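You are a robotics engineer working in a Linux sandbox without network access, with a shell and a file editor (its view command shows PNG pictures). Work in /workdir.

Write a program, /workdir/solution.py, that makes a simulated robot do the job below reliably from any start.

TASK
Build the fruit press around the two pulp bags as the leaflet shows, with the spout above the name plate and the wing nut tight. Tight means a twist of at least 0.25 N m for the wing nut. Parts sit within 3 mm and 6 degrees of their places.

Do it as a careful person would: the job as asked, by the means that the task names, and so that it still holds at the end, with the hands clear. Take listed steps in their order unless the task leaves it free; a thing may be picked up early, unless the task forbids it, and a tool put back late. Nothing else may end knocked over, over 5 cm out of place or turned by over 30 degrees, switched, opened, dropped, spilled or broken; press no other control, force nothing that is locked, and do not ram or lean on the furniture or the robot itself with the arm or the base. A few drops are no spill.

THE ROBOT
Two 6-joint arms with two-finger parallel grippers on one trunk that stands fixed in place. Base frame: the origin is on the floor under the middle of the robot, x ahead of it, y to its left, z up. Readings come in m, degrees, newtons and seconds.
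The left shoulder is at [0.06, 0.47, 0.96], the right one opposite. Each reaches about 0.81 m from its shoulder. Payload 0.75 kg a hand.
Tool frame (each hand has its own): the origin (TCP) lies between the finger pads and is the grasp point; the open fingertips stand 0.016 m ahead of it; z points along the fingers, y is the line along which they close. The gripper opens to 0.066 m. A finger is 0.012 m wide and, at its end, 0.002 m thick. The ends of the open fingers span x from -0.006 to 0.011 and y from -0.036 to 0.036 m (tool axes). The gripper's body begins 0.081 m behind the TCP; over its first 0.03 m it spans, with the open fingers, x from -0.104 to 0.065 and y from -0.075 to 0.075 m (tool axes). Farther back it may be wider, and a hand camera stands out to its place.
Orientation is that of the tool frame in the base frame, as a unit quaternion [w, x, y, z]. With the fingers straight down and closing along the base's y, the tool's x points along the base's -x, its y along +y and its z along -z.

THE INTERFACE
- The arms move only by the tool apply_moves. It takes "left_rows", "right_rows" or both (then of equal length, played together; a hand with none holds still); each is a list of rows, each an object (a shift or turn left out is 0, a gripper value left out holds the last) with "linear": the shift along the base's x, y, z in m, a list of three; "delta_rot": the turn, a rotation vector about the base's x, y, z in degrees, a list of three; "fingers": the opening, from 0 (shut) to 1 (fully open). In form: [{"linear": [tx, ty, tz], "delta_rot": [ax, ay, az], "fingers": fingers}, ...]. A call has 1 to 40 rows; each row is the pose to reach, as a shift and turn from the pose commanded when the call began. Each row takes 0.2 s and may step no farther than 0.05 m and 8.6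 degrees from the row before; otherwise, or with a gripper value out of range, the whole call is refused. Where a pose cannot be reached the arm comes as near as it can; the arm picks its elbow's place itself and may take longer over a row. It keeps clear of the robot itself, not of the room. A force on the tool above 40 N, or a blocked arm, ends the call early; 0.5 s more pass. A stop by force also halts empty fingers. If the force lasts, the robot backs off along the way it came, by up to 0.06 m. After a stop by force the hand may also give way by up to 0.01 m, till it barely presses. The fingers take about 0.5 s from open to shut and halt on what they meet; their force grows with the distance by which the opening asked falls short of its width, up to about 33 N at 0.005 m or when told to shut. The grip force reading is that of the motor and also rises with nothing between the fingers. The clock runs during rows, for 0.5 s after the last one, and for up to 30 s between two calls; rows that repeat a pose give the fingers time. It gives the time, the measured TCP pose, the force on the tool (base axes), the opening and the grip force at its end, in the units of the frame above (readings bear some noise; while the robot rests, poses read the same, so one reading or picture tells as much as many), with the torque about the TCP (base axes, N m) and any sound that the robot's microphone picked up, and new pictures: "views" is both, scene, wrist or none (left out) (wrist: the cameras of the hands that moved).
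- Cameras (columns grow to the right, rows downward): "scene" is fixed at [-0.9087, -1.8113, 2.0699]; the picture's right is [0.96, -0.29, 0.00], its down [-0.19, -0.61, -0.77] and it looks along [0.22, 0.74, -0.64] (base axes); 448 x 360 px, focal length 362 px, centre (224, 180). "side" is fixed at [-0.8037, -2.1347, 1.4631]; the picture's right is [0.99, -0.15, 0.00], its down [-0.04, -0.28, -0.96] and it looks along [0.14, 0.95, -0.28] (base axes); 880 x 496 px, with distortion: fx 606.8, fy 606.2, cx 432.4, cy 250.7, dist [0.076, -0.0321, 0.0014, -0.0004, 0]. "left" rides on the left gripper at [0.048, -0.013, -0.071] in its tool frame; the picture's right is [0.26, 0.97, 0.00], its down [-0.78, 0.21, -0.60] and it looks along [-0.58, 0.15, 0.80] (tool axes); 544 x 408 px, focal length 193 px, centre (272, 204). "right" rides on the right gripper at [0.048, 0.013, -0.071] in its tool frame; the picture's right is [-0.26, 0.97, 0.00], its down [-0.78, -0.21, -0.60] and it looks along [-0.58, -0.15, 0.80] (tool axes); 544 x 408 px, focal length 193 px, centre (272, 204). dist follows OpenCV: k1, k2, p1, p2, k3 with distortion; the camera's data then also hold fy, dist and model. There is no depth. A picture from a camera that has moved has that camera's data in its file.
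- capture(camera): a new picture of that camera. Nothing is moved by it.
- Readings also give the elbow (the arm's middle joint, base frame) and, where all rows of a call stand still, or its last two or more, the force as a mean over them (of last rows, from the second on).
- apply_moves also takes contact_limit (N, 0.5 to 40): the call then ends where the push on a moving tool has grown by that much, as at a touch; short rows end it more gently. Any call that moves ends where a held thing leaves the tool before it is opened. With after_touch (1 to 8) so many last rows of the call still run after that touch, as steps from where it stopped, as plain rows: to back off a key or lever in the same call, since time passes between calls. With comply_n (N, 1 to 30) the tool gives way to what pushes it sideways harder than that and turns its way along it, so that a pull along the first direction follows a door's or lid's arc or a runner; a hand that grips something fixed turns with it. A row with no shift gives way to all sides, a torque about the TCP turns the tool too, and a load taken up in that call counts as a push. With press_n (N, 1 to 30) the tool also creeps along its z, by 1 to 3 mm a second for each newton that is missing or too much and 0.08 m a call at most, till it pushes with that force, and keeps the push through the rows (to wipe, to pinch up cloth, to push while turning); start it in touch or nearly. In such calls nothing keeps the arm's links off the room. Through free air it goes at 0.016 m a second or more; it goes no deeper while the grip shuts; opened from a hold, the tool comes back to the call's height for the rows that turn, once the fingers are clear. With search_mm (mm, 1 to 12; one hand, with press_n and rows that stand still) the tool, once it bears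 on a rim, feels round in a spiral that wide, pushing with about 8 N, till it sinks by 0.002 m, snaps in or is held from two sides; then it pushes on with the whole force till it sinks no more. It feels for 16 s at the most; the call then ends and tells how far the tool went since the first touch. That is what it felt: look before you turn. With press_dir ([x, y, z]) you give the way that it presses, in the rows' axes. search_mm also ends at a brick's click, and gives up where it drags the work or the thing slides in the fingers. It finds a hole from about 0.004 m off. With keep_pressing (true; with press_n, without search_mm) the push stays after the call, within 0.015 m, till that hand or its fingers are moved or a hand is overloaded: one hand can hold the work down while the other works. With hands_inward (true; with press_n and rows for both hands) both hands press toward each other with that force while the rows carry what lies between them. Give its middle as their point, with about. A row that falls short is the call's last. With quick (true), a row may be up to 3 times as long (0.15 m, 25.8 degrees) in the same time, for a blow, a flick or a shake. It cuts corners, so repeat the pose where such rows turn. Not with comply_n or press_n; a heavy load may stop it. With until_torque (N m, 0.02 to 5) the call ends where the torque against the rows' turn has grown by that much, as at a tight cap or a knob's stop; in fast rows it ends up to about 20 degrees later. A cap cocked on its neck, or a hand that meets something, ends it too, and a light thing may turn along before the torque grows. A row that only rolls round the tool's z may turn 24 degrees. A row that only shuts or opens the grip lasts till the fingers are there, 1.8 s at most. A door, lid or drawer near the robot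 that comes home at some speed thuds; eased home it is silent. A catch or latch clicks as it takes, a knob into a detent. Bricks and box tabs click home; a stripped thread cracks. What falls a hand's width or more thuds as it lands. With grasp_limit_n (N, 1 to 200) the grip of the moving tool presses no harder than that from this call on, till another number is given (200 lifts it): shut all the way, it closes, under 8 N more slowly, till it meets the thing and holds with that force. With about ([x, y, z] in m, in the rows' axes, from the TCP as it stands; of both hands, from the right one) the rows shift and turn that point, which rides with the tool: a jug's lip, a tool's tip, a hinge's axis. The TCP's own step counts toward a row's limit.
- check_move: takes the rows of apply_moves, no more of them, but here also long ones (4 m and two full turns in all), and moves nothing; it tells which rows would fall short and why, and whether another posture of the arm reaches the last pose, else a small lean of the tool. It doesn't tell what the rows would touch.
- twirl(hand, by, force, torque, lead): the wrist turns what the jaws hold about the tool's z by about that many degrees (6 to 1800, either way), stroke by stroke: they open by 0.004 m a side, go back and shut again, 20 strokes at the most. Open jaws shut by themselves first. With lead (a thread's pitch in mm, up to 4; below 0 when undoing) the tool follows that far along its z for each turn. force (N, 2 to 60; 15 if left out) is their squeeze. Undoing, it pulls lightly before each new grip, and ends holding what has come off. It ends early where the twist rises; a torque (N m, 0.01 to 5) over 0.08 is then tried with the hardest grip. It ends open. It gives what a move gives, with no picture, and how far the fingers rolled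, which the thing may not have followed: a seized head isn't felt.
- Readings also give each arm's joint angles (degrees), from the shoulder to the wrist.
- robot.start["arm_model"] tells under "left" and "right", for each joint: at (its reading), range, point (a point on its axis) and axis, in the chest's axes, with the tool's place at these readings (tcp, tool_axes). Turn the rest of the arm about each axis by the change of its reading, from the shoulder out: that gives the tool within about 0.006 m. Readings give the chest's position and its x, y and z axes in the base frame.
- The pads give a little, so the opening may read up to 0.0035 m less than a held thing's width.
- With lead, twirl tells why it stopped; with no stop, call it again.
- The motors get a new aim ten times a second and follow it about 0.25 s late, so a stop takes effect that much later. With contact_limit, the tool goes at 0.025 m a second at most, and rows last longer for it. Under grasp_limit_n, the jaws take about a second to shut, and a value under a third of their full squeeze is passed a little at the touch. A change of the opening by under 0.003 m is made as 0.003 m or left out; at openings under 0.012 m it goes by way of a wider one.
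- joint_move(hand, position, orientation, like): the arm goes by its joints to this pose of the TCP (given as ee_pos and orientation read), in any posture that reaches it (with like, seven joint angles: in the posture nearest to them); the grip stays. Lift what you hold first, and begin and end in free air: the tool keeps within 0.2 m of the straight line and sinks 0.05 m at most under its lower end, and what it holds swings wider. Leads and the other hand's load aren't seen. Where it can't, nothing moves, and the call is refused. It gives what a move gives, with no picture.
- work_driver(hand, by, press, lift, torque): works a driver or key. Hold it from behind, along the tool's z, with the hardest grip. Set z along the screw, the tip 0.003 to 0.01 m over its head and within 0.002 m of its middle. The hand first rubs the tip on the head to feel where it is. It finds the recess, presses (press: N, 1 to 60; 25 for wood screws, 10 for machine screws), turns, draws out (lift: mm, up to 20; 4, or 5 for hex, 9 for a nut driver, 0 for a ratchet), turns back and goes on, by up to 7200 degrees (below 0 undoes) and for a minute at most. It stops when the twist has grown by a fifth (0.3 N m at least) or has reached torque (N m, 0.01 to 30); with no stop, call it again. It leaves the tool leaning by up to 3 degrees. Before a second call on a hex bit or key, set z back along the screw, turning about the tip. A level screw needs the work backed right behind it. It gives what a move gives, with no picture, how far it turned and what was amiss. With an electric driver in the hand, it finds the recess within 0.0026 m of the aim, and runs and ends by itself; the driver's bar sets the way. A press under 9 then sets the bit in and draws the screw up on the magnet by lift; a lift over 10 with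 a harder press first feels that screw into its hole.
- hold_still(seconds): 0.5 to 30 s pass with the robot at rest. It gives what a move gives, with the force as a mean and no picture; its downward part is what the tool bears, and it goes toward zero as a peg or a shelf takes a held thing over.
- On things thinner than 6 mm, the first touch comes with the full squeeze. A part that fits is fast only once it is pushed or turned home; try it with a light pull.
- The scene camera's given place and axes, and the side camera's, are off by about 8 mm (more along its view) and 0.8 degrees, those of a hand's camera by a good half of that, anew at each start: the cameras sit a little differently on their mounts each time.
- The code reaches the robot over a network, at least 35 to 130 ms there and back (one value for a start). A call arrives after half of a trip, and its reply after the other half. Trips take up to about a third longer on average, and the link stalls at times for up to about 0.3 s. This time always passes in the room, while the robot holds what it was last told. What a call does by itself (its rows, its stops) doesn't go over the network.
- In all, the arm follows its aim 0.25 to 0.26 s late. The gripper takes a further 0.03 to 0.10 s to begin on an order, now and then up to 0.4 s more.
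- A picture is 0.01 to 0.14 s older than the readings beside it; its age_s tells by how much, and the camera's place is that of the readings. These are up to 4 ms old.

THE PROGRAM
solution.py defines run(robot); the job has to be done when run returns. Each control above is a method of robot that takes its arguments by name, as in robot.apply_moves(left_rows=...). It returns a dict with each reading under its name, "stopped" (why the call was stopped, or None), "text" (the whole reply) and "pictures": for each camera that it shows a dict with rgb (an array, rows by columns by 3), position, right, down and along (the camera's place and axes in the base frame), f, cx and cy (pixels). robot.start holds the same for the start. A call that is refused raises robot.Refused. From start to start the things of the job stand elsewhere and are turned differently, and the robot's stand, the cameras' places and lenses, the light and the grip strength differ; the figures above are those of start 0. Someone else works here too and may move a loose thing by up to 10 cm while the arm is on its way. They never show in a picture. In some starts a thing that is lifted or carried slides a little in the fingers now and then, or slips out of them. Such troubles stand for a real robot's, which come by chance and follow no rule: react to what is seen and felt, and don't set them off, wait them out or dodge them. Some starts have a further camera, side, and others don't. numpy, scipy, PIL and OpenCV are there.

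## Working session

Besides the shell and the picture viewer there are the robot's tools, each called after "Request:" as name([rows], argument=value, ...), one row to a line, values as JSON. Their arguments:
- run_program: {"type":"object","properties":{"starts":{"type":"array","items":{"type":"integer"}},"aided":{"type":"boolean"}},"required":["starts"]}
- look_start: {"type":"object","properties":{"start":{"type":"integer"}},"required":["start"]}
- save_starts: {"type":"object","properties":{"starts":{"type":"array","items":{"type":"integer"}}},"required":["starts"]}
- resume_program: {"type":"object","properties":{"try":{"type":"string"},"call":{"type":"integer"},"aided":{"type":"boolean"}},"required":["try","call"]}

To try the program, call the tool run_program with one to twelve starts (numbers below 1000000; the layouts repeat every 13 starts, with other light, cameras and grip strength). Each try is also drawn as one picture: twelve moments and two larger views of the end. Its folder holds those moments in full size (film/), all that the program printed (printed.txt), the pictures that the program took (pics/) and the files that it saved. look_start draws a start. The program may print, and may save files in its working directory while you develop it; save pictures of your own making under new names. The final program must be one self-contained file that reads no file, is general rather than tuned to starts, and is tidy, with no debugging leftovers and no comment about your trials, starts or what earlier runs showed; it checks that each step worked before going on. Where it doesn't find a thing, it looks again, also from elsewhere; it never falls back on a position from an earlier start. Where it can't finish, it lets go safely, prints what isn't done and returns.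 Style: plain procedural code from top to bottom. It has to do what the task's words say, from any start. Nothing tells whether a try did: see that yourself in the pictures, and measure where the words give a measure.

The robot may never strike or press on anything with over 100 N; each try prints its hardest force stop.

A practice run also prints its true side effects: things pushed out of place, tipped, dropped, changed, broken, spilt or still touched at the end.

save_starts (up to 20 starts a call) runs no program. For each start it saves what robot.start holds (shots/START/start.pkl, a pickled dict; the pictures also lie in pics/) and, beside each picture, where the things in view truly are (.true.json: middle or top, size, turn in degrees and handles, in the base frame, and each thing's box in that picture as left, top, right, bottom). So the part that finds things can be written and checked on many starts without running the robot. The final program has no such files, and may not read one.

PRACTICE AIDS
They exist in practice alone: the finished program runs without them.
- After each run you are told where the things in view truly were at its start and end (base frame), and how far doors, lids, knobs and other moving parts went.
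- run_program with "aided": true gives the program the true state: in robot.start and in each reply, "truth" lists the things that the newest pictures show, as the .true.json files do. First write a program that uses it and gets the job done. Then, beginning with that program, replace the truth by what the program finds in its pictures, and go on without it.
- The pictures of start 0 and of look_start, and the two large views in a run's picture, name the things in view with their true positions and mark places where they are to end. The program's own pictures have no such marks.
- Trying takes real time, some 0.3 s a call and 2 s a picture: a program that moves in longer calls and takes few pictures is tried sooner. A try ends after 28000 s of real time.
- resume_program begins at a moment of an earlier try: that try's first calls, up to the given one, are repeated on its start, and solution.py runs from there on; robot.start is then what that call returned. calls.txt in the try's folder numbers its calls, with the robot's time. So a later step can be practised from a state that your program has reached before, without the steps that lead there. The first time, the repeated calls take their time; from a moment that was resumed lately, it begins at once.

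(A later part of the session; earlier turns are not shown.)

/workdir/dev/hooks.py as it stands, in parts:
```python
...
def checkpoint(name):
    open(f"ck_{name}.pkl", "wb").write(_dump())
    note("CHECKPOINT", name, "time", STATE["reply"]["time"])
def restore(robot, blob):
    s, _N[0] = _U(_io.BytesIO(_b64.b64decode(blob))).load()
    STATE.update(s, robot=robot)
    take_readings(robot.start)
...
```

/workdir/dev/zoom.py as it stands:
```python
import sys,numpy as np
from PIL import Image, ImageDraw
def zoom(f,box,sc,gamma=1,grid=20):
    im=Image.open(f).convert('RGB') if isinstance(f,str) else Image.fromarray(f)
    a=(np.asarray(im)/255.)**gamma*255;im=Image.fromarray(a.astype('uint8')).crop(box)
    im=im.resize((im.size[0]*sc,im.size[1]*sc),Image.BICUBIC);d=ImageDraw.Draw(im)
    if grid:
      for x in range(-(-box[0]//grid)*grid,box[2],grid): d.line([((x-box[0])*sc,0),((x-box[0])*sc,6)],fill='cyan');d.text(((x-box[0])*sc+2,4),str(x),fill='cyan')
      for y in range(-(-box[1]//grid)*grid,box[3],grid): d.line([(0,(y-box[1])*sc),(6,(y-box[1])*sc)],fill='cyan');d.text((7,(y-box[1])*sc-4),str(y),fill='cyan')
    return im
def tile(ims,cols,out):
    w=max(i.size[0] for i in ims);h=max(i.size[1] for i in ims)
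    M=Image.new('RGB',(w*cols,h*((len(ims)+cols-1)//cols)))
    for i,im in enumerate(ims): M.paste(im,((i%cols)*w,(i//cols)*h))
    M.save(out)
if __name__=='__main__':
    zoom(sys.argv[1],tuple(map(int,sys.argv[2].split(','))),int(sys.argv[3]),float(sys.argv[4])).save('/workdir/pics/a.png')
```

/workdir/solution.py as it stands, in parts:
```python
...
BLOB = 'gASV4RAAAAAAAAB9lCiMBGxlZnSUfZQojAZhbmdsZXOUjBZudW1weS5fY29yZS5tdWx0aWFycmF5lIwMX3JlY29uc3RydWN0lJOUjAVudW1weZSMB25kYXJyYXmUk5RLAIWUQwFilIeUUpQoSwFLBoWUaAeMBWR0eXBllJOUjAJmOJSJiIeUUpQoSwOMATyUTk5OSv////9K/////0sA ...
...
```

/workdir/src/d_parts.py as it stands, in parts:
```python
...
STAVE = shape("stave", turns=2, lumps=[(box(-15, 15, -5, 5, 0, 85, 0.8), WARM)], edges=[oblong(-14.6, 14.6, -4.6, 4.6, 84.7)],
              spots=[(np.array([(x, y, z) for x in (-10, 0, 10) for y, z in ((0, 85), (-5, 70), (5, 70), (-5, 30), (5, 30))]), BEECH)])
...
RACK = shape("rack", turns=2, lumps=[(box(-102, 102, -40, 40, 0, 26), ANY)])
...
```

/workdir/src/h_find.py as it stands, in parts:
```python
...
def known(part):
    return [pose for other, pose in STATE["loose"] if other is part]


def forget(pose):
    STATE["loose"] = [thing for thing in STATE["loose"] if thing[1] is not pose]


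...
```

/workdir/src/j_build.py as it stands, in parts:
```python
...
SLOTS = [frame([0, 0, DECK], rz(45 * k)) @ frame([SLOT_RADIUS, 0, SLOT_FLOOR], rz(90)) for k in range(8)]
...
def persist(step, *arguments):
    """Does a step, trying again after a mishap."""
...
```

```bash
cd /workdir && cat src/g_plan.py src/h_find.py
```

```text
# ---------------------------------------------------------------- room to move

HAND_BODY = shape("gripper", solids=GRIPPER)
HAND_FINGER = shape("finger", solids=FINGER)
STAND_FRONT, STAND_TOP = 175.0, 835.0       # the robot's own stand


def built():
    return [(part, STATE["press"] @ place) for part, place in STATE["built"]]


def bodies(but=None):
    """All things known, or all but the loose one at a pose."""
    return built() + [(part, pose) for part, pose in STATE["loose"] if pose is not but]


def obstacles(things):
    return np.vstack([apply(pose, part["cloud"]) for part, pose in things])


def distance(solids, points):
    return min((points @ planes[:, :3].T + planes[:, 3]).max(1).min(initial=40) for planes in solids)


def clearance(pose, opening, points, load=None):
    """How far the gripper and its load are from the table, the stand and the points. Fingers may come 8 mm nearer."""
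    local = apply(inv(pose), points)
    local = local[(np.abs(local + [0, 0, 60]) < [170, 130, 210]).all(1)]
    beside = np.c_[local[:, 0], np.abs(local[:, 1]) - opening / 2, local[:, 2]]
    corners = apply(pose, HAND_BODY["corners"])
    gaps = [distance(HAND_BODY["solids"], local), distance(HAND_FINGER["solids"], beside) + 8,
            corners[:, 2].min() - TABLE, (corners[:, ::2] - [STAND_FRONT, STAND_TOP]).max(1).min()]
    if load:
        part, held = load
        low, high, local = part["corners"].min(0), part["corners"].max(0), apply(inv(held), local)
        gaps.append(np.maximum(low - local, local - high).max(1).min(initial=40))
    return min(gaps)


def lowest_point(pose, load):
    points = [TIP] if not load else np.vstack([TIP, apply(load[1], load[0]["corners"])])
    return apply(pose, points)[:, 2].min()


def travel(hand, goal, opening=None):
    """Goes up, across and down to a pose, on the lowest way that is clear."""
    if size(gap(goal, aim(hand)) * [1, 1, 0, 1, 1, 1]) < 20:
        move(hand, goal, pace=10, opening=opening)
        return
    arm, points, ways = STATE[hand], obstacles(bodies()), []
    for height in TABLE + np.arange(105, 260, 25):
        vias = [within_reach(hand, raised(pose, max(0, height - lowest_point(pose, arm["load"])))) for pose in (aim(hand), goal)]
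        room = min(clearance(true_pose(hand, q), OPEN, points, arm["load"]) for q in route(hand, *vias, 20))
        ways.append((room, vias))
        if room > 18:
            break
    vias = max(ways, key=lambda way: way[0])[1]
    if size(gap(vias[0], aim(hand))) > 2:
        move(hand, vias[0], pace=20)
    move(hand, vias[1], goal, pace=20 if arm["load"] else 30, opening=opening)


def turned(pose, count=24):
    """A pose with its turns about its own z."""
    return [pose @ frame(axes=rz(360 * k / count)) for k in range(count)]


def easiest(hand, poses, grip, opening, points, lift):
    """Of several poses of a part, the one where a grip has most room, also when lifted. Gives the room and the index."""
    rooms = []
    for pose in poses:
        tool = pose @ grip
        joints = min(leeway(hand, tool), leeway(hand, raised(tool, lift)))
        free = clearance(tool, opening, points) - 5 if joints > 0 else 0
        strain = np.abs(motor_angles(hand, tool)) @ [0, 0, 0, 0.01, 0, 0.003]
        rooms.append(min(joints, free, 8) + 0.03 * min(joints, free, 25) - strain)
    return max(rooms), int(np.argmax(rooms))


# ---------------------------------------------------------------- finding things

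def grip_at(point, toward, lean):
    """The tool's pose on a part with the fingertips at a point. A lean below 0 has the camera on top."""
    axes = leaning(toward + 180 * (lean < 0), lean)
    return frame(point - axes @ TIP, axes)


# For each part: the least merit of a true sighting, the ways it rests on the table, how many of its turns are alike,
# its width in the jaws, the slack of the open jaws, how far it must go straight up, and its grips, the best first.
BASE.update(merit=0.45, rests=[frame()], alike=4, width=20, slack=8,
            grips=[grip_at(rz(toward) @ [6, 0, 38], toward, lean) for lean in (50, -50) for toward in (0, 90, 180, 270)])
PAN.update(merit=0.35, rests=[frame()], alike=1, width=5, slack=7, lift=180,
           grips=[grip_at([0, 27 * side, 20], -90 * side, lean) for lean in (-38, -45, 38, 45) for side in (-1, 1)])
BAG.update(merit=0.24, rests=[frame([0, 0, 4])], alike=2, width=29, slack=6, lift=40,
           grips=[grip_at([-13, 0, 30], 0, lean) for lean in (-43, 40, 47)])
STAVE.update(merit=0.3, rests=[frame()], alike=2, width=30, slack=7, lift=30,
             grips=[grip_at([0, -1.5, 73], 90, lean) for lean in (20, 12, 28, 36, 45)])
HOOP.update(merit=0.4, rests=[frame()], alike=24, width=15, slack=7, lift=110,
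            grips=[grip_at([52.9, 0, 9], toward, lean) for lean in (20, 30, 40) for toward in (-90, 90)])
PLATE.update(merit=0.42, rests=[frame()], alike=24, width=34, slack=9, lift=110,
             grips=[grip_at([0, 0, 18], 0, lean) for lean in (0, 12, 24, 36)])
SPACER.update(merit=0.42, rests=[frame()], alike=24, width=48, slack=8, lift=80,
              grips=[grip_at([0, 0, 6], 0, lean) for lean in (0, 12, 24, 36)])
WASHER.update(merit=0.42, rests=[frame()], alike=24, width=38, slack=8, lift=45,
              grips=[grip_at([0, 0, 1.5 + lean / 15], 0, lean) for lean in (0, 12, 24, 36)])
NUT.update(merit=0.3, rests=[frame()], alike=2, width=24, slack=8, lift=35,
           grips=[grip_at([0, 0, 7], 0, lean) for lean in (0, 12, 24, 36)])
FULL_RACK.update(merit=0.42, rests=[frame()])


def known(part):
    return [pose for other, pose in STATE["loose"] if other is part]


def forget(pose):
    STATE["loose"] = [thing for thing in STATE["loose"] if thing[1] is not pose]


def middle(part, pose):
    return apply(pose, (part["corners"].min(0) + part["corners"].max(0)) / 2)


def occupied(place):
    """Whether a place lies within a thing that is known."""
    for part, pose in bodies():
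        local = apply(inv(pose), place)
        if (local > part["corners"].min(0) - 3).all() and (local < part["corners"].max(0) + 3).all():
            return True
    return False


def close_view(hand, place, distance=170):
    """Looks at a place from near by."""
    stances = [leaning(0, lean) for lean in (0, 15, 30, 45)]
    stances = [frame(-axes @ (mount(hand)[:3, 3] + distance * np.array([-0.1, 0, 1])), axes) for axes in stances]
    sides, points = turned(frame(place), 12), obstacles(bodies())
    options = [(*easiest(hand, sides, stance, OPEN, points, 0), stance) for stance in stances]
    _, index, stance = max(options, key=lambda option: min(option[0], 6))
    travel(hand, within_reach(hand, sides[index] @ stance), OPEN)
    return look(hand)


def sight_loose(view, part, pose, doubt=3.0):
    """Measures a loose part anew near a pose. Gives its pose, or None if it is not there."""
    found = fit(view, part, pose, spread(pose, [doubt, doubt, 0.7, 0.3, 0.3, doubt if part["turns"] else 0.1]), bodies(pose))
    forget(pose)
    if found["merit"] < part["merit"]:
        return None
    STATE["loose"].append((part, found["pose"]))
    return found["pose"]


def sight_rack(view, pose):
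    """Takes note of the rack and its staves, of which the pose may be off by one slot."""
    poses = [pose @ frame([shift, 0, 0]) for shift in (-52, 0, 52)]
    fits = [fit(view, FULL_RACK, pose, spread(pose, [2, 2, 0.7, 0.3, 0.3, 1]), count=500) for pose in poses]
    pose = max(fits, key=lambda found: found["merit"])["pose"]
    STATE["loose"] += [(RACK, pose)] + [(STAVE, pose @ slot) for slot in RACK_SLOTS]


def search(hand, *wanted):
    """Looks over the table till the wanted parts are known."""
    def missing(part):
        return len(known(part)) < sum(other is part for other in wanted)

    for place in LOOKOUTS[hand]:
        if not any(map(missing, wanted)):
            return
        view = view_from_above(hand, np.array(place))
        if missing(STAVE):
            for found in detect(view, FULL_RACK, frame([0, 0, TABLE]), 2, built())[:1]:
                if found["merit"] > FULL_RACK["merit"] and in_sight(view, FULL_RACK, found["pose"]) > 0.9:
                    sight_rack(view, found["pose"])
        for part in {part["name"]: part for part in wanted if missing(part) and part is not STAVE}.values():
            fits = [found for rest in part["rests"] for found in detect(view, part, raised(rest, TABLE), 4, built())]
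            for found in sorted(fits, key=lambda found: -found["merit"]):
                pose = found["pose"]
                if not missing(part) or found["merit"] < part["merit"] or occupied(middle(part, pose)):
                    continue
                if found["merit"] > 1.3 * part["merit"]:
                    STATE["loose"].append((part, pose))
                else:
                    sight_loose(close_view(hand, middle(part, pose)), part, pose)
    for part in filter(missing, wanted):
        raise Mishap(f"a {part['name']} is not to be found")


def sight_press(view, part, doubt=1.5, others=()):
    """Measures the press anew by the part of that kind that was built in last."""
    index = max(k for k, (other, _) in enumerate(STATE["built"]) if other is part)
    things = built()
    pose = things.pop(index)[1]
    found = fit(view, part, pose, spread(pose, [doubt, doubt, 0.7, 0.2, 0.2, doubt if part["turns"] else 0.01]), things + list(others))
    if found["sharpness"] < 0.3:
        raise Mishap(f"the {part['name']} is not where it was")
    STATE["press"] = frame(found["pose"][:3, 3], rz(yaw(found["pose"]))) @ inv(STATE["built"][index][1])


def find_press(hand):
    """Looks for the press again from above."""
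    for place in [STATE["press"][:2, 3], *LOOKOUTS[hand]]:
        view = view_from_above(hand, np.array(place))
        fits = [fit(view, BASE, STATE["press"], spread(STATE["press"], [5, 5, 0.7, 0.2, 0.2, 4]), built()[1:])]
        if fits[0]["merit"] < BASE["merit"]:
            fits += detect(view, BASE, frame([0, 0, TABLE]), 2)
        found = max(fits, key=lambda found: found["merit"])
        if found["merit"] > 0.8 * BASE["merit"]:
            before = yaw(STATE["press"])
            STATE["press"] = frame([*found["pose"][:2, 3], TABLE], rz(before + wrap(yaw(found["pose"]) - before, 90)))
            return view
    raise RuntimeError("the base is not to be found")


def find_base(views):
    """Takes the base from the calibration and tells by the views on which side its name plate is."""
    def yellowness(pose):
        points, total = apply(pose, NAME_PLATE), 0
        for view in views:
            at = cells(view, project(view, points))
            total += tint_map(view, YELLOW)[at][~view["blind"][at] & ~hidden(points, view["camera"][:3, 3], [(BASE, pose)])].sum()
        return total

    views = [orient(view) for view in views]
    STATE.update(press=max(turned(mark_pose(STATE["marks"]["base"]), 4), key=yellowness), built=[(BASE, frame())])
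```

```bash
cd /workdir && cat src/i_hand.py src/j_build.py src/z_run.py; cat dev/s1.py dev/s3.py dev/mk.sh dev/hooks.py
```

```text
# ---------------------------------------------------------------- handling

def wide(part):
    return min(OPEN, part["width"] + 2 * part["slack"])


def choose_grip(hand, part, goals):
    """The loose part, the way to face it and the grip that suit both where it lies and one of the goals."""
    options, points = [], obstacles(built())
    at_goal = [easiest(hand, goals, grip, part["width"] + 4, points, part["lift"])[0] for grip in part["grips"]]
    for pose in known(part):
        sides, points = turned(pose, part["alike"]), obstacles(bodies(pose))
        for rank, grip in enumerate(part["grips"]):
            room, index = easiest(hand, sides, grip, wide(part), points, 40)
            ease = min(room, at_goal[rank]) - 0.7 * rank - 0.004 * size(pose[:3, 3] - SHOULDER[hand])
            options.append((ease, pose, sides[index], grip))
    _, pose, side, grip = max(options, key=lambda option: option[0])
    pose[:] = side
    return pose, grip


def sight_load(view, doubt=1.0):
    """Measures how the load sits in the fingers."""
    arm = STATE[view["hand"]]
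    part, held = arm["load"]
    pose = view["tool"] @ held
    slack = spread(pose, [1.5 * doubt, 0.5, doubt, 1, 3 * doubt, 1], view["tool"] @ frame(TIP))
    found = fit(view, part, pose, slack, built())
    if found["merit"] < 0.5 * part["merit"]:
        raise Mishap(f"the {part['name']} is not seen in the fingers")
    arm["load"] = part, inv(view["tool"]) @ found["pose"]


def close_on(hand, part):
    if abs(fingers(hand, 0) + 1.5 - part["width"]) > 3.5:
        raise Mishap(f"the fingers missed the {part['name']}")


def pick_up(hand, part, pose, grip):
    top = apply(pose, part["corners"])[:, 2].max()
    hover = top + 18 - apply(pose @ grip, TIP)[2]
    travel(hand, raised(pose @ grip, hover), wide(part))
    pose = sight_loose(look(hand), part, pose)
    if pose is None:
        raise Mishap(f"the {part['name']} is not where it was")
    settle(hand, raised(pose @ grip, hover - 10), 1.5)
    sink(hand, pose @ grip)
    forget(pose)
    close_on(hand, part)
    held = inv(tool_pose(hand)) @ pose
    held = frame([held[0, 3], inv(grip)[1, 3], held[2, 3]], inv(grip)[:3, :3])
    STATE[hand]["load"] = part, held
    move(hand, raised(aim(hand), 40), pace=6)
    sight_load(look(hand))


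def let_go(hand, slack=None):
    part, held = STATE[hand]["load"]
    pose = tool_pose(hand) @ held
    fingers(hand, part["width"] + 2 * slack if slack else wide(part))
    STATE[hand]["load"] = None
    return pose


def free_spots(hand):
    """Places on the table near a hand with nothing around them."""
    points = obstacles(bodies())[:, :2]
    spots = [(x, -SIDE[hand] * y) for x in (270, 300, 330, 380) for y in range(320, 540, 20)]
    return frame([*max(spots, key=lambda spot: np.linalg.norm(points - spot, axis=1).min()), TABLE])


def set_aside(hand, part, pose):
    """Moves a loose part to a free place on the table."""
    goals, others = turned(free_spots(hand)), [thing for thing in STATE["loose"] if thing[0] is part and thing[1] is not pose]
    for _, other in others:
        forget(other)
    pose, grip = choose_grip(hand, part, goals)
    STATE["loose"] += others
    pick_up(hand, part, pose, grip)
    grip = inv(STATE[hand]["load"][1])
    seat = goals[easiest(hand, goals, grip, wide(part), obstacles(bodies()), 40)[1]] @ grip
    travel(hand, raised(seat, 15))
    move(hand, raised(seat, -1), pace=4, free=False)
    STATE["loose"].append((part, let_go(hand)))
    move(hand, raised(seat, 40), pace=10)


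# ---------------------------------------------------------------- drawing the base near

WORKPLACE = frame([340, -130, TABLE], rz(165))      # here the right hand reaches all round the press from above


def nearness(way, things):
    """How near the middle of the base comes to things on its way."""
    points = obstacles(things)[:, :2]
    return min(np.linalg.norm(points - base[:2, 3], axis=1).min() for base in way)


def base_way():
    """Poses of the base some 25 mm apart: straight toward the robot till it is past the rack and the pan, then to the workplace."""
    start, large = STATE["press"], [thing for thing in STATE["loose"] if thing[0] is RACK or thing[0] is PAN]
    twist, ways = wrap(yaw(WORKPLACE) - yaw(start), 90), []
    for share in (0, 0.15, 0.3, 0.45, 0.6):
        corners = np.array([start[:3, 3], start[:3, 3] + [share, 0, 0] * gap(WORKPLACE, start)[:3], WORKPLACE[:3, 3]])
        ends = np.r_[0, np.cumsum(np.linalg.norm(np.diff(corners, axis=0), axis=1))]
        ways.append([frame([np.interp(s, ends, c) for c in corners.T], rz(yaw(start) + twist * s / ends[2]))
                     for s in np.linspace(0, ends[2], int(ends[2] / 25) + 2)])
    return max(ways, key=lambda way: min(round(nearness(way, large) / 3), 40))


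def base_grip(way):
    """The hand and its poses that take the base farthest along its way. A grip may start askew on the square key."""
    options, points = [], [obstacles(STATE["loose"] + [(BASE, base)]) for base in way]
    for hand in HANDS:
        for grip in BASE["grips"]:
            for skew in (0, -10, 10, -20, 20, -30, 30):
                poses = []
                for base, near, share in zip(way, points, np.linspace(1, -0.3, len(way)).clip(0)):
                    base = base @ frame(axes=rz(skew * share))
                    if easiest(hand, [base], grip, wide(BASE), near, 30)[0] < 0.5:
                        break
                    poses.append(base @ grip)
                options.append((len(poses) * (1 if hand == "right" else 0.4) - 0.01 * abs(skew), hand, poses))
    return max(options, key=lambda option: option[0])[1:]


def draw_base():
    """Grips the base by its key and slides it a stage toward the workplace; the key would creep out of a longer grip."""
    hand, poses = base_grip(base_way())
    if len(poses) < 2:
        raise Mishap("the base cannot be gripped")
    grip, back = inv(STATE["press"]) @ poses[0], frame([0, 0, -22])
    use(hand)
    travel(hand, poses[0] @ back @ back, wide(BASE))
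    sight_press(look(hand), BASE, 3)
    settle(hand, STATE["press"] @ grip @ back, 2)
    sink(hand, STATE["press"] @ grip)
    close_on(hand, BASE)
    for pose in poses[1:5] if len(poses) > 6 else poses[1:] + poses[-1:]:
        lead = np.clip(gap(aim(hand), tool_pose(hand)), [-32, -32, -7, 0, 0, -4], [32, 32, 0, 0, 0, 4])
        move(hand, nudge(pose, lead), pace=10, free=False)
    move(hand, tool_pose(hand), pace=10, free=False)
    base = tool_pose(hand) @ inv(grip)
    twist = bearing(tool_pose(hand)[:3, 1]) - yaw(base)
    STATE["press"] = frame([*base[:2, 3], TABLE], rz(yaw(base) + wrap(twist, 90)))
    fingers(hand, wide(BASE))
    move(hand, aim(hand) @ back @ back, pace=8)
    sight_press(look(hand), BASE, 5)


def use(hand):
    """Parks the other arm."""
    if STATE["busy"] != hand:
        park(STATE["busy"])
    STATE["busy"] = hand


def bring_base_near():
    for _ in range(8):
        if apart(STATE["press"], WORKPLACE) < 18:
            return
        for part, pose in list(STATE["loose"]):
            if any(part is small for small in (PLATE, SPACER, WASHER, NUT)) and nearness(base_way(), [(part, pose)]) < 120:
                use("right")
                set_aside("right", part, pose)
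        draw_base()


# ---------------------------------------------------------------- building

BASKET_FLOOR = DECK + FLOOR
SLOTS = [frame([0, 0, DECK], rz(45 * k)) @ frame([SLOT_RADIUS, 0, SLOT_FLOOR], rz(90)) for k in range(8)]


def seat_pose(hand, place, height=0):
    """The tool's pose with its load that high over a place on the press."""
    return raised(STATE["press"] @ place @ inv(STATE[hand]["load"][1]), height)


def fetch(hand, part, place, height):
    """Brings a part over its place. Gives that place, turned as suits the arm."""
    use(hand)
    places = turned(place, 1 if part is STAVE else 24 if part is NUT else part["alike"])
    goals = [STATE["press"] @ place for place in places]
    if not STATE[hand]["load"]:
        search(hand, part)
        pick_up(hand, part, *choose_grip(hand, part, goals))
    place = places[easiest(hand, goals, inv(STATE[hand]["load"][1]), part["width"] + 4, obstacles(built()), part["lift"])[1]]
    travel(hand, seat_pose(hand, place, height + 6))
    return place


def line_up(hand, place, height, within, mark=None):
    """Holds the load that high over its place, by sight of it and, if it shows, of a built part."""
    for _ in range(4):
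        settle(hand, seat_pose(hand, place, height), within)
        view = look(hand)
        sight_load(view)
        part, held = STATE[hand]["load"]
        if mark:
            sight_press(view, mark, others=[(part, view["tool"] @ held)])
        miss = gap(raised(STATE["press"] @ place, height), view["tool"] @ held)
        note("miss", miss)
        if size(miss[:2]) < 1.3 * within and size(miss[3:]) < 2:
            break


def work_down(hand, goal):
    """Lowers the load; where it catches, wriggles it in widening circles."""
    move(hand, goal, pace=4, free=False)
    for radius in (0, 1.5, 3, 4.5):
        if radius:
            circles = [nudge(goal, radius * np.array([np.cos(a), np.sin(a), -0.3, 0, 0, np.sin(2 * a)])) for a in np.arange(22) / 3.5]
            send(hand, [motor_angles(hand, pose) + (-1) ** k * 1.5 * FRICTION for k, pose in enumerate(circles)])
        shake(hand, goal)
        note("down", radius, gap(tool_pose(hand), goal))
        if tool_pose(hand)[2, 3] - goal[2, 3] < 3:
            return
    raise Mishap(f"the {STATE[hand]['load'][0]['name']} does not go down")


def leave(hand, part, place, slack=None):
    """Lets go of the load, and checks that it sits at its place."""
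    pose = let_go(hand, slack)
    move(hand, aim(hand) @ frame([0, 0, -8]), raised(aim(hand) @ frame([0, 0, -15]), 25), pace=5)
    view = look(hand)
    found = fit(view, part, STATE["press"] @ place, spread(pose, [1.5, 1.5, 3, 2, 2, 2 if part["turns"] else 0.01]), built())
    note("SITS", part["name"], gap(pose, STATE["press"] @ place), gap(found["pose"], STATE["press"] @ place))
    STATE["built"].append((part, place))


def mount_pan():
    hand, over = "left", SPINDLE_TOP - DECK + 6
    place = fetch(hand, PAN, frame([0, 0, DECK]), over)
    line_up(hand, place, over, 1.2)
    work_down(hand, seat_pose(hand, place, over - 14))
    move(hand, seat_pose(hand, place, 22), pace=6, free=False)
    line_up(hand, place, 21, 0.7, BASE)
    work_down(hand, seat_pose(hand, place, 9))
    work_down(hand, seat_pose(hand, place, 0))
    leave(hand, PAN, place)


def mount_bag(side):
    hand = "left"
    place = fetch(hand, BAG, frame([21.5 * side, 0, BASKET_FLOOR], rz(90)), 14)
    line_up(hand, place, 12, 1.0, PAN)
    work_down(hand, seat_pose(hand, place, 0))
    leave(hand, BAG, place, 3)


def mount_stave(place):
    hand = "right"
    place = fetch(hand, STAVE, place, 20)
    line_up(hand, place, 16, 0.5, PAN)
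    work_down(hand, seat_pose(hand, place, 5))
    work_down(hand, seat_pose(hand, place, 0))
    leave(hand, STAVE, place, 3)


def mount_hoop():
    hand = "left"
    place = fetch(hand, HOOP, frame([0, 0, 107.5]), 20)
    line_up(hand, place, 18, 0.7, PAN)
    work_down(hand, seat_pose(hand, place, 5))
    leave(hand, HOOP, place, 3)


def thread_on(part, level):
    hand, over = "right", SPINDLE_TOP - level + 5
    place = fetch(hand, part, frame([0, 0, level]), over)
    line_up(hand, place, over, 1.0)
    work_down(hand, seat_pose(hand, place, over - 13))
    work_down(hand, seat_pose(hand, place, 1))
    leave(hand, part, place, 4)


def back_off():
    hand = STATE["busy"]
    arm = STATE[hand]
    if arm["load"] and fingers(hand, 0) < arm["load"][0]["width"] - 4:
        arm["load"] = None
    if not arm["load"]:
        fingers(hand, arm["opening"] + 6)
    rise(hand, aim(hand)[2, 3] + 25)
    if not arm["load"]:
        find_press(hand)


def persist(step, *arguments):
    """Does a step, trying again after a mishap."""
    for _ in range(TRIES):
        try:
            return step(*arguments)
        except Mishap as mishap:
            trouble = str(mishap)
            note("MISHAP", trouble)
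            back_off()
    raise RuntimeError(trouble)


TRIES = 2


def begin(robot):
    STATE.update(robot=robot, left={}, right={}, values=np.zeros(30), sightings=[], marks={}, misfit=0.0,
                 loose=[], built=[], press=frame(), busy="right")
    take_readings(robot.start)
    for hand in HANDS:
        angles = STATE[hand]["angles"]
        STATE[hand].update(load=None, aim=angles, command=links(hand, angles - sag(hand, angles))[0])


def main(robot):
    begin(robot)
    views = []
    for hand in HANDS:
        use(hand); views += calibrate(hand); note(hand, errors(hand), STATE["misfit"])
    find_base(views)
    if "pan" in STATE["marks"]: STATE["loose"].append((PAN, mark_pose(STATE["marks"]["pan"])))
    checkpoint("cal")
    search("right", SPACER, SPACER, WASHER, NUT, PLATE, STAVE)
    for p, X in STATE["loose"]: note(p["name"], X[:3, 3], in_the_way(p, X))
    checkpoint("seen")
    bring_base_near()
    checkpoint("near")
def main(robot):
    restore(robot, BLOB)
    persist(bring_base_near); checkpoint("near"); note(gap(STATE["press"], WORKPLACE))
    persist(mount_pan); checkpoint("pan")
    for side in (-1, 1):
        persist(mount_bag, side)
    checkpoint("bags")
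#!/bin/bash
# mk.sh script [run call|name]: builds a development solution.py
cd /workdir; cat src/*.py dev/hooks.py > solution.py
[ -n "$2" ] && python - $2 $3 >> solution.py <<'P'
import sys,pickle,base64
r,c=sys.argv[1:]
b=pickle.load(open(f'runs/{r}/log.pkl','rb'))[0][int(c)] if c.isdigit() else open(f'runs/{r}/ck_{c}.pkl','rb').read()
print('BLOB =',repr(base64.b64encode(b).decode()))
P
cat dev/$1.py >> solution.py; python -m py_compile solution.py
# ---- development hooks
import pickle as _pk, time as _tm, traceback as _tb, sys as _sys, base64 as _b64
np.set_printoptions(precision=1, suppress=True, linewidth=170)
_VIEWS, _N, _OUT = [], [0], []
def note(*a):
    _OUT.append(f"[{_N[0]} v{len(_VIEWS)-1}] " + " ".join(f"{x:.2f}" if isinstance(x, (float, np.floating)) else str(x) for x in a))
_look0, _take0 = look, take_readings
def take_readings(reply):
    _take0(reply)
    if reply is not STATE["robot"].start: _N[0] += 1
    if reply.get("stopped"): note("STOPPED", reply["stopped"])
    for l in reply["text"].split("\n"):
        if not l.startswith(("time", "left", "right", "chest", "stops so far")) and l.strip() and l != reply.get("stopped") and "picture" not in l[:60] and ".png" not in l: note("TEXT", l[:200])
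def look(hand):
    v = _look0(hand)
    p = STATE["reply"]["pictures"][hand]
    v["log"] = dict(hand=hand, pic={k: p[k] for k in ("rgb", "f", "cx", "cy")}, angles=v["angles"], opening=v["opening"], values=STATE["values"].copy(),
                    cast=STATE[hand]["cast"], truth=STATE["reply"].get("truth"), call=_N[0], who=_sys._getframe(1).f_code.co_name, fits=[])
    _VIEWS.append(v["log"])
    return v
_fit0 = fit
def fit(view, part, guess, doubt, bodies=(), *a, **k):
    f = _fit0(view, part, guess, doubt, bodies, *a, **k)
    who = _sys._getframe(1).f_code.co_name
    if who != "detect": note(who, part["name"], f["merit"], f["sharpness"], gap(f["pose"], guess))
    if "log" in view: view["log"]["fits"].append((part["name"], guess, doubt, [(b["name"], p) for b, p in bodies], f, _sys._getframe(1).f_code.co_name))
    return f
import io as _io
class _P(_pk.Pickler):
    def persistent_id(self, o): return o["name"] if isinstance(o, dict) and "lumps" in o else None
class _U(_pk.Unpickler):
    def persistent_load(self, n): return next(p for p in globals().values() if isinstance(p, dict) and p.get("name") == n and "lumps" in p)
_STATES, _LOG = {}, {}
def _dump():
    f = _io.BytesIO(); _P(f).dump(({k: v for k, v in STATE.items() if k not in ("robot", "reply", "sightings")}, _N[0])); return f.getvalue()
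def checkpoint(name):
    open(f"ck_{name}.pkl", "wb").write(_dump())
    note("CHECKPOINT", name, "time", STATE["reply"]["time"])
def restore(robot, blob):
    s, _N[0] = _U(_io.BytesIO(_b64.b64decode(blob))).load()
    STATE.update(s, robot=robot)
    take_readings(robot.start)
class _Proxy:
    def __init__(self, robot): self._r, self.start, self.Refused = robot, robot.start, robot.Refused
    def __getattr__(self, name):
        def call(*a, **k):
            if name == "check_move": return self._r.check_move(*a, **k)
            _STATES[_N[0]] = _dump()
            r = getattr(self._r, name)(*a, **k)
            f, who = _sys._getframe(1), []
            while f and f.f_code.co_name != "main": who.append(f.f_code.co_name); f = f.f_back
            _LOG[_N[0] + 1] = dict({q: v for q, v in r.items() if q not in ("pictures", "text")}, who=who[::-1], hand="left" if "left_rows" in k else "right", rows=len(k.get("left_rows") or k.get("right_rows") or []))
            return r
        return call
def run(robot):
    t = _tm.time()
    try:
        main(_Proxy(robot))
    except Exception:
        note(_tb.format_exc()); print(_tb.format_exc().strip().split("\n")[-1][:150])
    _STATES[_N[0]] = _dump()
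    _pk.dump(_VIEWS, open("views.pkl", "wb")); _pk.dump((_STATES, _LOG), open("log.pkl", "wb"))
    note("real", _tm.time() - t, "cpu", _tm.process_time())
    open("notes.txt", "w").write("\n".join(_OUT) + "\n")
```

```bash
cd /workdir && cut -c1-170 runs/014_start0/notes.txt; ls runs/014_start0; cat dev/lg.py dev/sv.py dev/sub.py dev/off.py; ls *.py
```

```text
[111 v0] sight_press base 0.23 0.78 [-1.1 -0.7  0.7  0.  -0.   0. ]
[124 v1] sight_press base 0.65 0.78 [ 4.2  0.2  0.5  0.  -0.1  0.3]
[126 v2] sight_press base 0.68 0.81 [ 0.   0.2 -0.5  0.  -0.1  0.1]
[139 v3] sight_press base 0.70 0.77 [ 4.4 -0.8 -0.3  0.  -0.1  0.3]
[141 v4] sight_press base 0.74 0.81 [-0.1  0.3  0.1  0.1 -0.2  0. ]
[155 v5] sight_press base 0.76 0.82 [ 3.1 -1.3 -0.5  0.  -0.1  0.3]
[155 v5] CHECKPOINT near time 413.40
[155 v5] [ 7.1 -1.1 -0.5  0.   0.   0.2]
[161 v6] sight_loose pan 0.51 0.92 [-0.3  0.1  0.6 -0.  -0.2  0. ]
[168 v7] sight_load pan 0.55 0.93 [-0.1 -0.1 -0.1  0.1 -0.1  0.1]
[174 v8] sight_load pan 0.52 0.91 [-0.   0.  -0.   0.1  0.  -0. ]
[174 v8] miss [ 0.8 -0.2  0.6 -0.3 -0.2  0.3]
[176 v8] down 0 [ 0.3 -0.4  2.8 -0.2 -0.4  0.1]
[183 v9] sight_load pan 0.54 0.89 [ 0.   0.  -0.1  0.2 -0.   0. ]
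[183 v9] sight_press base 0.52 0.74 [ 1.2  4.4 -0.1 -0.2  0.1  1.2]
[183 v9] miss [ 2.   4.   2.6 -0.1 -0.3  1.1]
[189 v10] sight_load pan 0.55 0.91 [ 0.   0.  -0.   0.1 -0.  -0. ]
[189 v10] sight_press base 0.52 0.74 [ 0.8  0.5 -0.  -0.1 -0.   0.3]
[189 v10] miss [-0.9  1.1 -2.3  0.1 -0.  -0.2]
[194 v11] sight_load pan 0.55 0.91 [ 0.  0. -0.  0. -0.  0.]
[194 v11] sight_press base 0.55 0.78 [-0.1  0.7  0.  -0.  -0.  -0.1]
[194 v11] miss [ 0.4  0.4 -1.4 -0.1 -0.  -0.2]
[196 v11] down 0 [-1.7 -2.1  2.7 -0.5  0.  -0.3]
[198 v11] down 0 [-1.  -2.4  3.2 -0.6 -0.3 -0.2]
[200 v11] down 1.50 [-1.3 -2.3  1.  -0.6 -0.  -0. ]
[203 v12] leave pan 0.53 0.89 [-1.1 -2.6  0.6  0.2 -0.3 -0.1]
[203 v12] SITS pan [-1.3 -2.6  1.4 -0.6 -0.  -0. ] [-1.1 -2.6  0.6  0.2 -0.3 -0.1]
[203 v12] CHECKPOINT pan time 549.90
[210 v14] sight_loose pulp bag 0.43 0.49 [ 2.1  0.7  0.3 -0.1  0.  -6.6]
[213 v15] sight_loose pulp bag 0.41 0.53 [-4.5 -1.   0.6 -0.  -0.  -0.2]
[221 v16] sight_load pulp bag 0.38 0.60 [-0.8 -0.5 -0.8 -0.5 -0.3 -0. ]
[230 v17] sight_load pulp bag 0.25 0.42 [-0.   0.1 -0.  -0.   0.2 -0. ]
[230 v17] sight_press pan 0.52 0.89 [-1.2 -2.5  0.7 -0.  -0.1 -0. ]
[230 v17] miss [-0.5 -2.4  1.2 -0.1 -0.2 -0.1]
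[235 v18] sight_load pulp bag 0.24 0.42 [-0.   0.  -0.   0.   0.1 -0. ]
[235 v18] sight_press pan 0.52 0.90 [-0.2 -0.1 -0.4 -0.1 -0.1 -0.1]
[235 v18] miss [ 0.8 -0.4  1.7 -0.1 -0.   0.1]
[237 v18] down 0 [-0.2 -1.2  4.5 -0.3  0.  -0.1]
[239 v18] down 1.50 [ 1.2 -0.4  5.2 -0.3 -0.   0.4]
[241 v18] down 3 [ 4.3  0.4  2.1 -0.3 -0.1  0.6]
[244 v19] leave pulp bag 0.34 0.46 [ 2.2 -0.9  2.   0.3  2.5  1.6]
[244 v19] SITS pulp bag [ 4.5  0.1  2.2 -0.3 -0.1  0.6] [ 2.2 -0.9  2.   0.3  2.5  1.6]
[250 v21] sight_loose pulp bag 0.46 0.53 [ 2.1  1.7  0.4 -0.1  0.  -0.8]
[253 v22] sight_loose pulp bag 0.39 0.56 [-3.7 -0.9  0.7 -0.  -0.   0.2]
[260 v23] sight_load pulp bag 0.37 0.60 [-1.3 -0.4 -1.2 -0.4  0.1 -0.1]
[270 v24] sight_load pulp bag 0.32 0.44 [ 0.1  0.3 -0.2  0.3  0.   0. ]
[270 v24] sight_press pan 0.44 0.86 [ 0.5  0.4 -0.   0.  -0.1 -0.1]
[270 v24] miss [ 0.4 -0.5  3.2 -0.4 -0.  -0.4]
[272 v24] down 0 [-2.3  0.5  2.3 -0.1  0.1 -0.4]
[275 v25] leave pulp bag 0.35 0.54 [-1.7 -0.1  2.9  0.4 -0.4  1.4]
[275 v25] SITS pulp bag [-2.5  0.5  2.3 -0.1  0.1 -0.4] [-1.7 -0.1  2.9  0.4 -0.4  1.4]
[275 v25] CHECKPOINT bags time 762.80
[275 v25] real 315.65 cpu 10.62
calls.txt
ck_bags.pkl
ck_near.pkl
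ck_pan.pkl
film
film.png
log.pkl
notes.txt
pics
printed.txt
solution.py
views.pkl
"""lg.py run a b: the calls of a run"""
from off import *
np.set_printoptions(precision=1)
S,L=logs(sys.argv[1])
f=lambda v:' '.join(f'{x:.1f}' for x in v)
for n in range(int(sys.argv[2]),int(sys.argv[3])+1):
    if n not in L: continue
    r=L[n];h=r['hand'];setstate(S[n])
    print(n,'>'.join(w for w in r['who'][-4:] if w not in('send','_look0')),r['rows'],'|',f(tool_pose(h)[:3,3]),'| err',f(gap(tool_pose(h),aim(h))),'| F',f(r[h+'_force']),'| Tz',r[h+'_ft_torque'][2],'op',round(STATE[h]['opening'],1),*(['| dq',f(STATE[h]['angles']-STATE[h]['aim']),'q',STATE[h]['angles'].astype(int)] if len(sys.argv)>4 else []))
"""sv.py run view... : draws the fits of views (green: result, 'g' flag: guess; 'f' flag: full picture)"""
from off import *
W=views(sys.argv[1]);fl=[a for a in sys.argv[2:] if not a.lstrip('-').isdigit()];ims=[];ids=[int(a) for a in sys.argv[2:] if a not in fl]
cols=1 if len(ids)==1 else 2 if len(ids)<=4 else 3;sz=(1090//cols,820//cols)
for i in ids:
    e=W[i];v=V(e)
    it=[(part_named(n),g if 'g' in fl else f['pose'],[(part_named(b),p) for b,p in B]) for n,g,d,B,f,who in e['fits'] if n!='fingers' and (who!='detect' or f['merit']>.15)]
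    U=np.vstack([project(v,apply(X,p['corners'])) for p,X,_ in it]+[np.zeros((0,2))])
    bx=(0,0,544,408) if 'f' in fl or not len(U) else tuple(map(int,np.r_[(U.min(0)-12).clip(0,[500,370]),(U.max(0)+12).clip(30,[544,408])]))
    im=draw(v,[] if 'n' in fl else it,bx,out=(sz[0]*1.5,sz[1]*1.5));k=min(sz[0]/im.size[0],sz[1]/im.size[1]);ims.append(im.resize((int(im.size[0]*k),int(im.size[1]*k))))
tile(ims,cols,'../pics/a.png')
def sub(f,a,b):
    f='/workdir/src/'+f;s=open(f).read();assert s.count(a)==1,(f,a,s.count(a));open(f,'w').write(s.replace(a,b))
def redo(f,name,new):
    """replaces a top-level function"""
    import re
    f='/workdir/src/'+f;s=open(f).read();i=s.index('def '+name+'(');m=re.search(r'\n\n+(?=\S)|\n*\Z',s[i:]);j=i+m.start()
    open(f,'w').write(s[:i]+new.strip('\n')+s[j:] if new else s[:i]+s[i+m.end():])
"""offline harness: loads the program's source into this namespace"""
import glob,pickle,sys,time
for _f in sorted(glob.glob('/workdir/src/[a-y]_*.py')): exec(compile(open(_f).read(),_f,'exec'))
from zoom import zoom,tile
np.set_printoptions(precision=2,suppress=True,linewidth=170)
def reset(): STATE.clear();STATE.update(values=np.zeros(30),left={},right={},sightings=[],marks={},misfit=0.0,loose=[],built=[],press=frame())
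def draw(view,items,box=None,sc=3,gamma=.8,out=None):
    from PIL import ImageDraw
    pts=[seen_edges(view,*it)[1] for it in items];U=np.vstack(pts+[np.zeros((0,2))])
    if box is None: box=(max(0,int(U[:,0].min())-14),max(0,int(U[:,1].min())-14),min(544,int(U[:,0].max())+14),min(408,int(U[:,1].max())+14)) if len(U) else (0,0,544,408)
    if out: sc=max(1,int(min(out[0]/(box[2]-box[0]),out[1]/(box[3]-box[1]))))
    im=zoom(view['image'].astype(np.uint8),box,sc,gamma,40);d=ImageDraw.Draw(im)
    for P,col in zip(pts,['lime','cyan','yellow','magenta','white','blue']*9):
        for x,y in (P+.5-box[:2])*sc: d.rectangle([x-(sc>1),y-(sc>1),x,y],fill=col)
    return im
def views(run): return pickle.load(open(f'/workdir/runs/{run}/views.pkl','rb'))
def V(e,values=None):
    reset();STATE['values']=e['values'] if values is None else values;STATE[e['hand']]['cast']=e['cast']
    return make_view(e['hand'],e['pic'],e['angles'],e['opening'])
def part_named(n): return next(p for p in globals().values() if isinstance(p,dict) and p.get('name')==n and 'lumps' in p)
import io
class _U(pickle.Unpickler):
    def persistent_load(self,n): return part_named(n)
def logs(run):
    S,L=pickle.load(open(f'/workdir/runs/{run}/log.pkl','rb'));return S,L
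def setstate(b): STATE.clear();STATE.update(_U(io.BytesIO(b)).load()[0])
def note(*a): print(*a)
solution.py
```

View /workdir/runs/014_start0/film.png

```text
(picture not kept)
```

```bash
cd /workdir && cut -c1-400 runs/014_start0/printed.txt | head -20; cut -c1-170 runs/011_start0/notes.txt | head -60; ls runs
```

```text
[58 v0] sight_loose spacer 0.70 [-0.1 -0.7  0.7  0.  -0.1  0. ]
[65 v1] sight_load spacer 0.65 [ 1.   0.3  1.   0.7 -1.4  0. ]
[75 v2] sight_loose spacer 0.71 [ 0.2 -0.5  0.6  0.  -0.  -0. ]
[84 v3] sight_load spacer 0.62 [ 0.2 -0.   0.9  0.6  0.1 -0.1]
[93 v4] sight_loose washer 0.56 [-0.5  0.4  0.5  0.  -0.   0. ]
[101 v5] sight_load washer 0.34 [ 1.2  0.7  0.3 -1.5  1.4 -0. ]
[111 v6] sight_press base 0.22 [-0.8 -0.9  0.6  0.  -0.1 -0.1]
[111 v6] MISHAP the base is not where it was
[116 v7] sight_press base 0.22 [-1.  -0.8  0.9 -0.  -0.1 -0. ]
[116 v7] MISHAP the base is not where it was
[118 v7] Traceback (most recent call last):
  File "solution.py", line 1426, in run
    main(_Proxy(robot))
    ~~~~^^^^^^^^^^^^^^^
  File "solution.py", line 1436, in main
    persist(bring_base_near); checkpoint("near"); note(gap(STATE["press"], WORKPLACE))
    ~~~~~~~^^^^^^^^^^^^^^^^^
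  File "solution.py", line 1354, in persist
    raise RuntimeError(trouble)
RuntimeError: the base is not where it was

[118 v7] real 87.75 cpu 4.64
002_start1
003_start1
004_start1
005_start1
006_start0
006_start3
006_start5
006_start8
007_start0
007_start3
008_start0
008_start3
008_start5
008_start8
009_start0
009_start3
009_start5
009_start8
010_start0
011_start0
012_start0
013_start0
014_start0
```

```bash
cd /workdir/dev && python lg.py 011_start0 92 112 | cut -c1-170; python sv.py 011_start0 4 5 6 7 f
```

```text
92 pick_up>travel>move 17 | 392.5 -197.6 790.6 | err -1.9 -0.9 -1.3 -0.4 0.3 0.4 | F -1.6 -1.9 -1.1 | Tz -0.04 op 53.9
93 set_aside>pick_up>look>look 1 | 393.3 -196.7 790.7 | err -1.1 -0.1 -1.2 -0.2 0.1 0.4 | F 0.7 0.4 -1.0 | Tz 0.02 op 53.9
94 pick_up>settle>move 6 | 392.6 -197.8 780.0 | err -1.3 -1.7 -2.4 -0.4 0.2 0.1 | F -2.4 -2.1 -0.7 | Tz 0.04 op 53.9
95 pick_up>settle>shake 13 | 395.4 -194.4 782.2 | err 1.5 1.8 -0.3 0.3 -0.1 -0.0 | F 0.9 1.4 -0.7 | Tz -0.03 op 53.9
96 pick_up>settle>shake 13 | 393.0 -196.4 782.1 | err -0.9 -0.3 -0.3 -0.1 0.1 -0.0 | F 1.9 2.6 -2.8 | Tz -0.05 op 53.9
97 set_aside>pick_up>move 8 | 393.7 -196.3 769.8 | err -0.2 -0.1 1.9 -0.1 -0.0 0.0 | F -0.4 -0.2 -0.3 | Tz -0.02 op 53.9
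98 set_aside>pick_up>shake 13 | 392.9 -196.5 768.5 | err -1.0 -0.3 0.5 -0.0 0.2 -0.2 | F 0.6 -0.5 -1.5 | Tz -0.04 op 53.9
99 pick_up>close_on>fingers 6 | 393.5 -196.2 768.7 | err -0.4 -0.0 0.8 0.0 -0.0 -0.2 | F 0.9 0.4 -0.9 | Tz -0.01 op 36.5
100 set_aside>pick_up>move 13 | 394.3 -195.5 808.4 | err 0.4 0.7 0.5 0.1 -0.1 0.1 | F 4.1 3.9 -1.9 | Tz -0.03 op 36.5
101 set_aside>pick_up>look>look 1 | 394.4 -195.5 808.4 | err 0.5 0.7 0.5 0.1 -0.1 0.1 | F 2.6 1.1 -1.6 | Tz -0.02 op 36.5
102 set_aside>travel>move 9 | 393.3 -195.8 874.6 | err -0.6 0.4 0.9 0.1 -0.1 0.1 | F 1.9 1.2 -1.4 | Tz -0.08 op 36.5
103 set_aside>travel>move 22 | 380.3 -501.6 861.5 | err 3.2 -0.9 5.4 -0.3 -0.5 0.0 | F 0.8 -0.1 2.0 | Tz 0.03 op 36.5
104 set_aside>travel>move 8 | 379.1 -501.2 782.8 | err -2.1 -1.6 -0.3 0.2 0.6 -0.2 | F -2.6 0.5 -2.3 | Tz -0.07 op 36.5
105 bring_base_near>set_aside>move 10 | 381.7 -502.0 769.2 | err 0.5 -2.3 2.1 -0.3 0.1 -0.3 | F -2.5 -0.3 6.1 | Tz 0.0 op 36.3
106 set_aside>let_go>fingers 6 | 384.5 -501.7 769.3 | err 3.3 -2.0 2.2 -0.3 -0.7 -0.5 | F 1.6 -0.1 0.7 | Tz 0.01 op 54.3
107 bring_base_near>set_aside>move 10 | 383.3 -501.2 810.4 | err 2.2 -1.5 2.3 -0.1 -0.4 -0.2 | F -1.3 0.4 -0.1 | Tz -0.06 op 54.3
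108 draw_base>travel>move 9 | 382.2 -499.9 872.2 | err 1.0 -0.3 1.1 -0.0 -0.3 -0.2 | F 1.0 -0.3 -0.7 | Tz 0.0 op 54.3
109 draw_base>travel>move 22 | 480.4 -85.9 868.0 | err -0.1 -1.4 3.4 -0.3 0.1 0.2 | F -4.2 -5.6 1.2 | Tz -0.03 op 36.3
110 draw_base>travel>move 12 | 505.3 16.2 827.1 | err -1.6 -0.2 -2.7 -0.2 0.3 -0.2 | F -2.9 -4.6 -0.4 | Tz -0.05 op 36.3
111 bring_base_near>draw_base>look>look 1 | 505.3 16.3 827.3 | err -1.6 -0.1 -2.5 -0.2 0.3 -0.2 | F -2.6 -3.9 -0.8 | Tz -0.02 op 36.3
112 persist>back_off>fingers 6 | 505.6 17.6 828.5 | err -1.3 1.2 -1.3 -0.2 0.3 0.2 | F -3.3 -4.4 -1.2 | Tz -0.01 op 42.5
```

```bash
cd /workdir && ls runs/014_start0/film runs/011_start0/film; ls runs/014_start0/pics | head; python - <<'P'
from PIL import Image
import glob
ims=[]
for r,k in (('011',-3),('012',0),('014',0)):
    f=sorted(glob.glob(f'runs/{r}_start0/film/*.png'))[k];im=Image.open(f).convert('RGB');print(f,im.size)
    w,h=im.size;ims.append(im.crop((int(w*.6),int(h*.2),w,int(h*.6))).resize((450,360),Image.BICUBIC))
o=Image.new('RGB',(1350,360))
for i,m in enumerate(ims):o.paste(m,(450*i,0))
o.save('pics/b.png')
P
```

```text
runs/011_start0/film:
00_171s.png
01_182s.png
02_193s.png
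03_205s.png
04_219s.png
05_231s.png
06_258s.png
07_275s.png
08_292s.png
09_310s.png
10_326s.png
11_331s.png

runs/014_start0/film:
00_304s.png
01_338s.png
02_355s.png
03_395s.png
04_418s.png
05_467s.png
06_495s.png
07_554s.png
08_583s.png
09_650s.png
10_687s.png
11_763s.png
145_right.json
145_right.png
160_right.json
160_right.png
162_right.json
162_right.png
177_right.json
177_right.png
179_right.json
179_right.png
runs/011_start0/film/09_310s.png (640, 400)
runs/012_start0/film/00_171s.png (640, 400)
runs/014_start0/film/00_304s.png (640, 400)
```

View /workdir/pics/b.png

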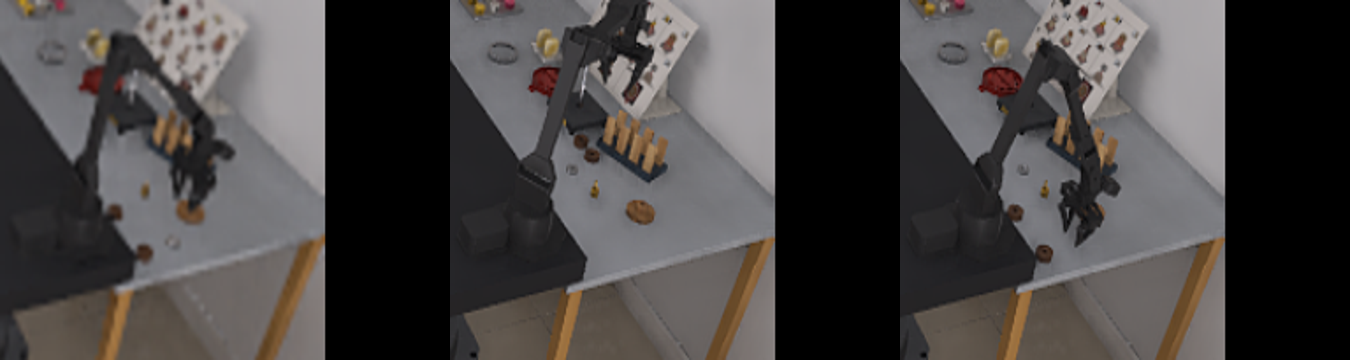

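```bash
cd /workdir/dev && python sv.py 014_start0 0 1 3 5 f n
```

```text
(no output)
```

```bash
cd /workdir && cat > dev/s4.py <<'P'
def main(robot):
    restore(robot, BLOB)
    for pose in known(STAVE) + known(RACK): forget(pose)
    for k in (5, 6, 4, 7, 3, 0, 2, 1):
        persist(mount_stave, SLOTS[k]); checkpoint(f"st{k}")
    persist(mount_hoop); checkpoint("hoop")
P
dev/mk.sh s4 014_start0 275
```

```text
(no output)
```

Request:
resume_program(try="014_start0", call=275)

```text
start 0: the program ran to its end; ended at 1708 s after 351 calls; force stops 0; side effects: none; picture: runs/015_start0/film.png
truly, at the start (base frame, m): press base middle [0.547, 0.023, 0.851], turned -88.0 degrees; juice pan middle [0.541, 0.205, 0.763], turned -86.0 degrees; pulp bag middle [0.634, 0.364, 0.781], turned -2.0 degrees; pulp bag middle [0.636, 0.424, 0.781], turned -2.0 degrees; basket stave middle [0.557, -0.141, 0.798], turned -71.0 degrees; basket stave middle [0.574, -0.19, 0.798], turned -71.0 degrees; basket stave middle [0.591, -0.239, 0.798], turned -71.0 degrees; basket stave middle [0.607, -0.288, 0.798], turned -71.0 degrees; basket stave middle [0.611, -0.123, 0.798], turned -71.0 degrees; basket stave middle [0.627, -0.172, 0.798], turned -71.0 degrees; basket stave middle [0.644, -0.221, 0.798], turned -71.0 degrees; basket stave middle [0.66, -0.271, 0.798], turned -71.0 degrees; basket hoop middle [0.46, 0.425, 0.758], turned -72.0 degrees; pressing plate middle [0.496, -0.42, 0.765], turned -75.0 degrees; spacer block middle [0.484, -0.102, 0.759], turned -88.0 degrees; spacer block middle [0.484, -0.171, 0.759], turned -106.0 degrees
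truly, at the end (base frame, m): press base middle [0.349, -0.132, 0.851], turned -105.0 degrees; juice pan middle [0.337, -0.129, 0.795], turned -105.0 degrees; pulp bag middle [0.372, -0.139, 0.826], turned -105.0 degrees; pulp bag middle [0.325, -0.131, 0.826], turned -101.0 degrees; basket stave middle [0.324, -0.09, 0.83], turned -148.0 degrees; basket stave middle [0.355, -0.092, 0.828], turned 172.0 degrees; basket stave middle [0.391, -0.108, 0.829], turned 120.0 degrees; basket stave middle [0.396, -0.145, 0.829], turned 75.0 degrees; basket stave middle [0.306, -0.156, 0.829], turned -60.0 degrees; basket stave middle [0.374, -0.175, 0.829], turned 30.0 degrees; basket stave middle [0.336, -0.18, 0.829], turned -15.0 degrees; basket hoop middle [0.35, -0.134, 0.866], turned 151.0 degrees; pressing plate middle [0.496, -0.42, 0.765], turned -75.0 degrees; spacer block middle [0.27, -0.361, 0.759], turned -154.0 degrees; spacer block middle [0.27, -0.52, 0.759], turned -152.0 degrees; thrust washer middle [0.364, -0.21, 0.754], turned -113.0 degrees
```

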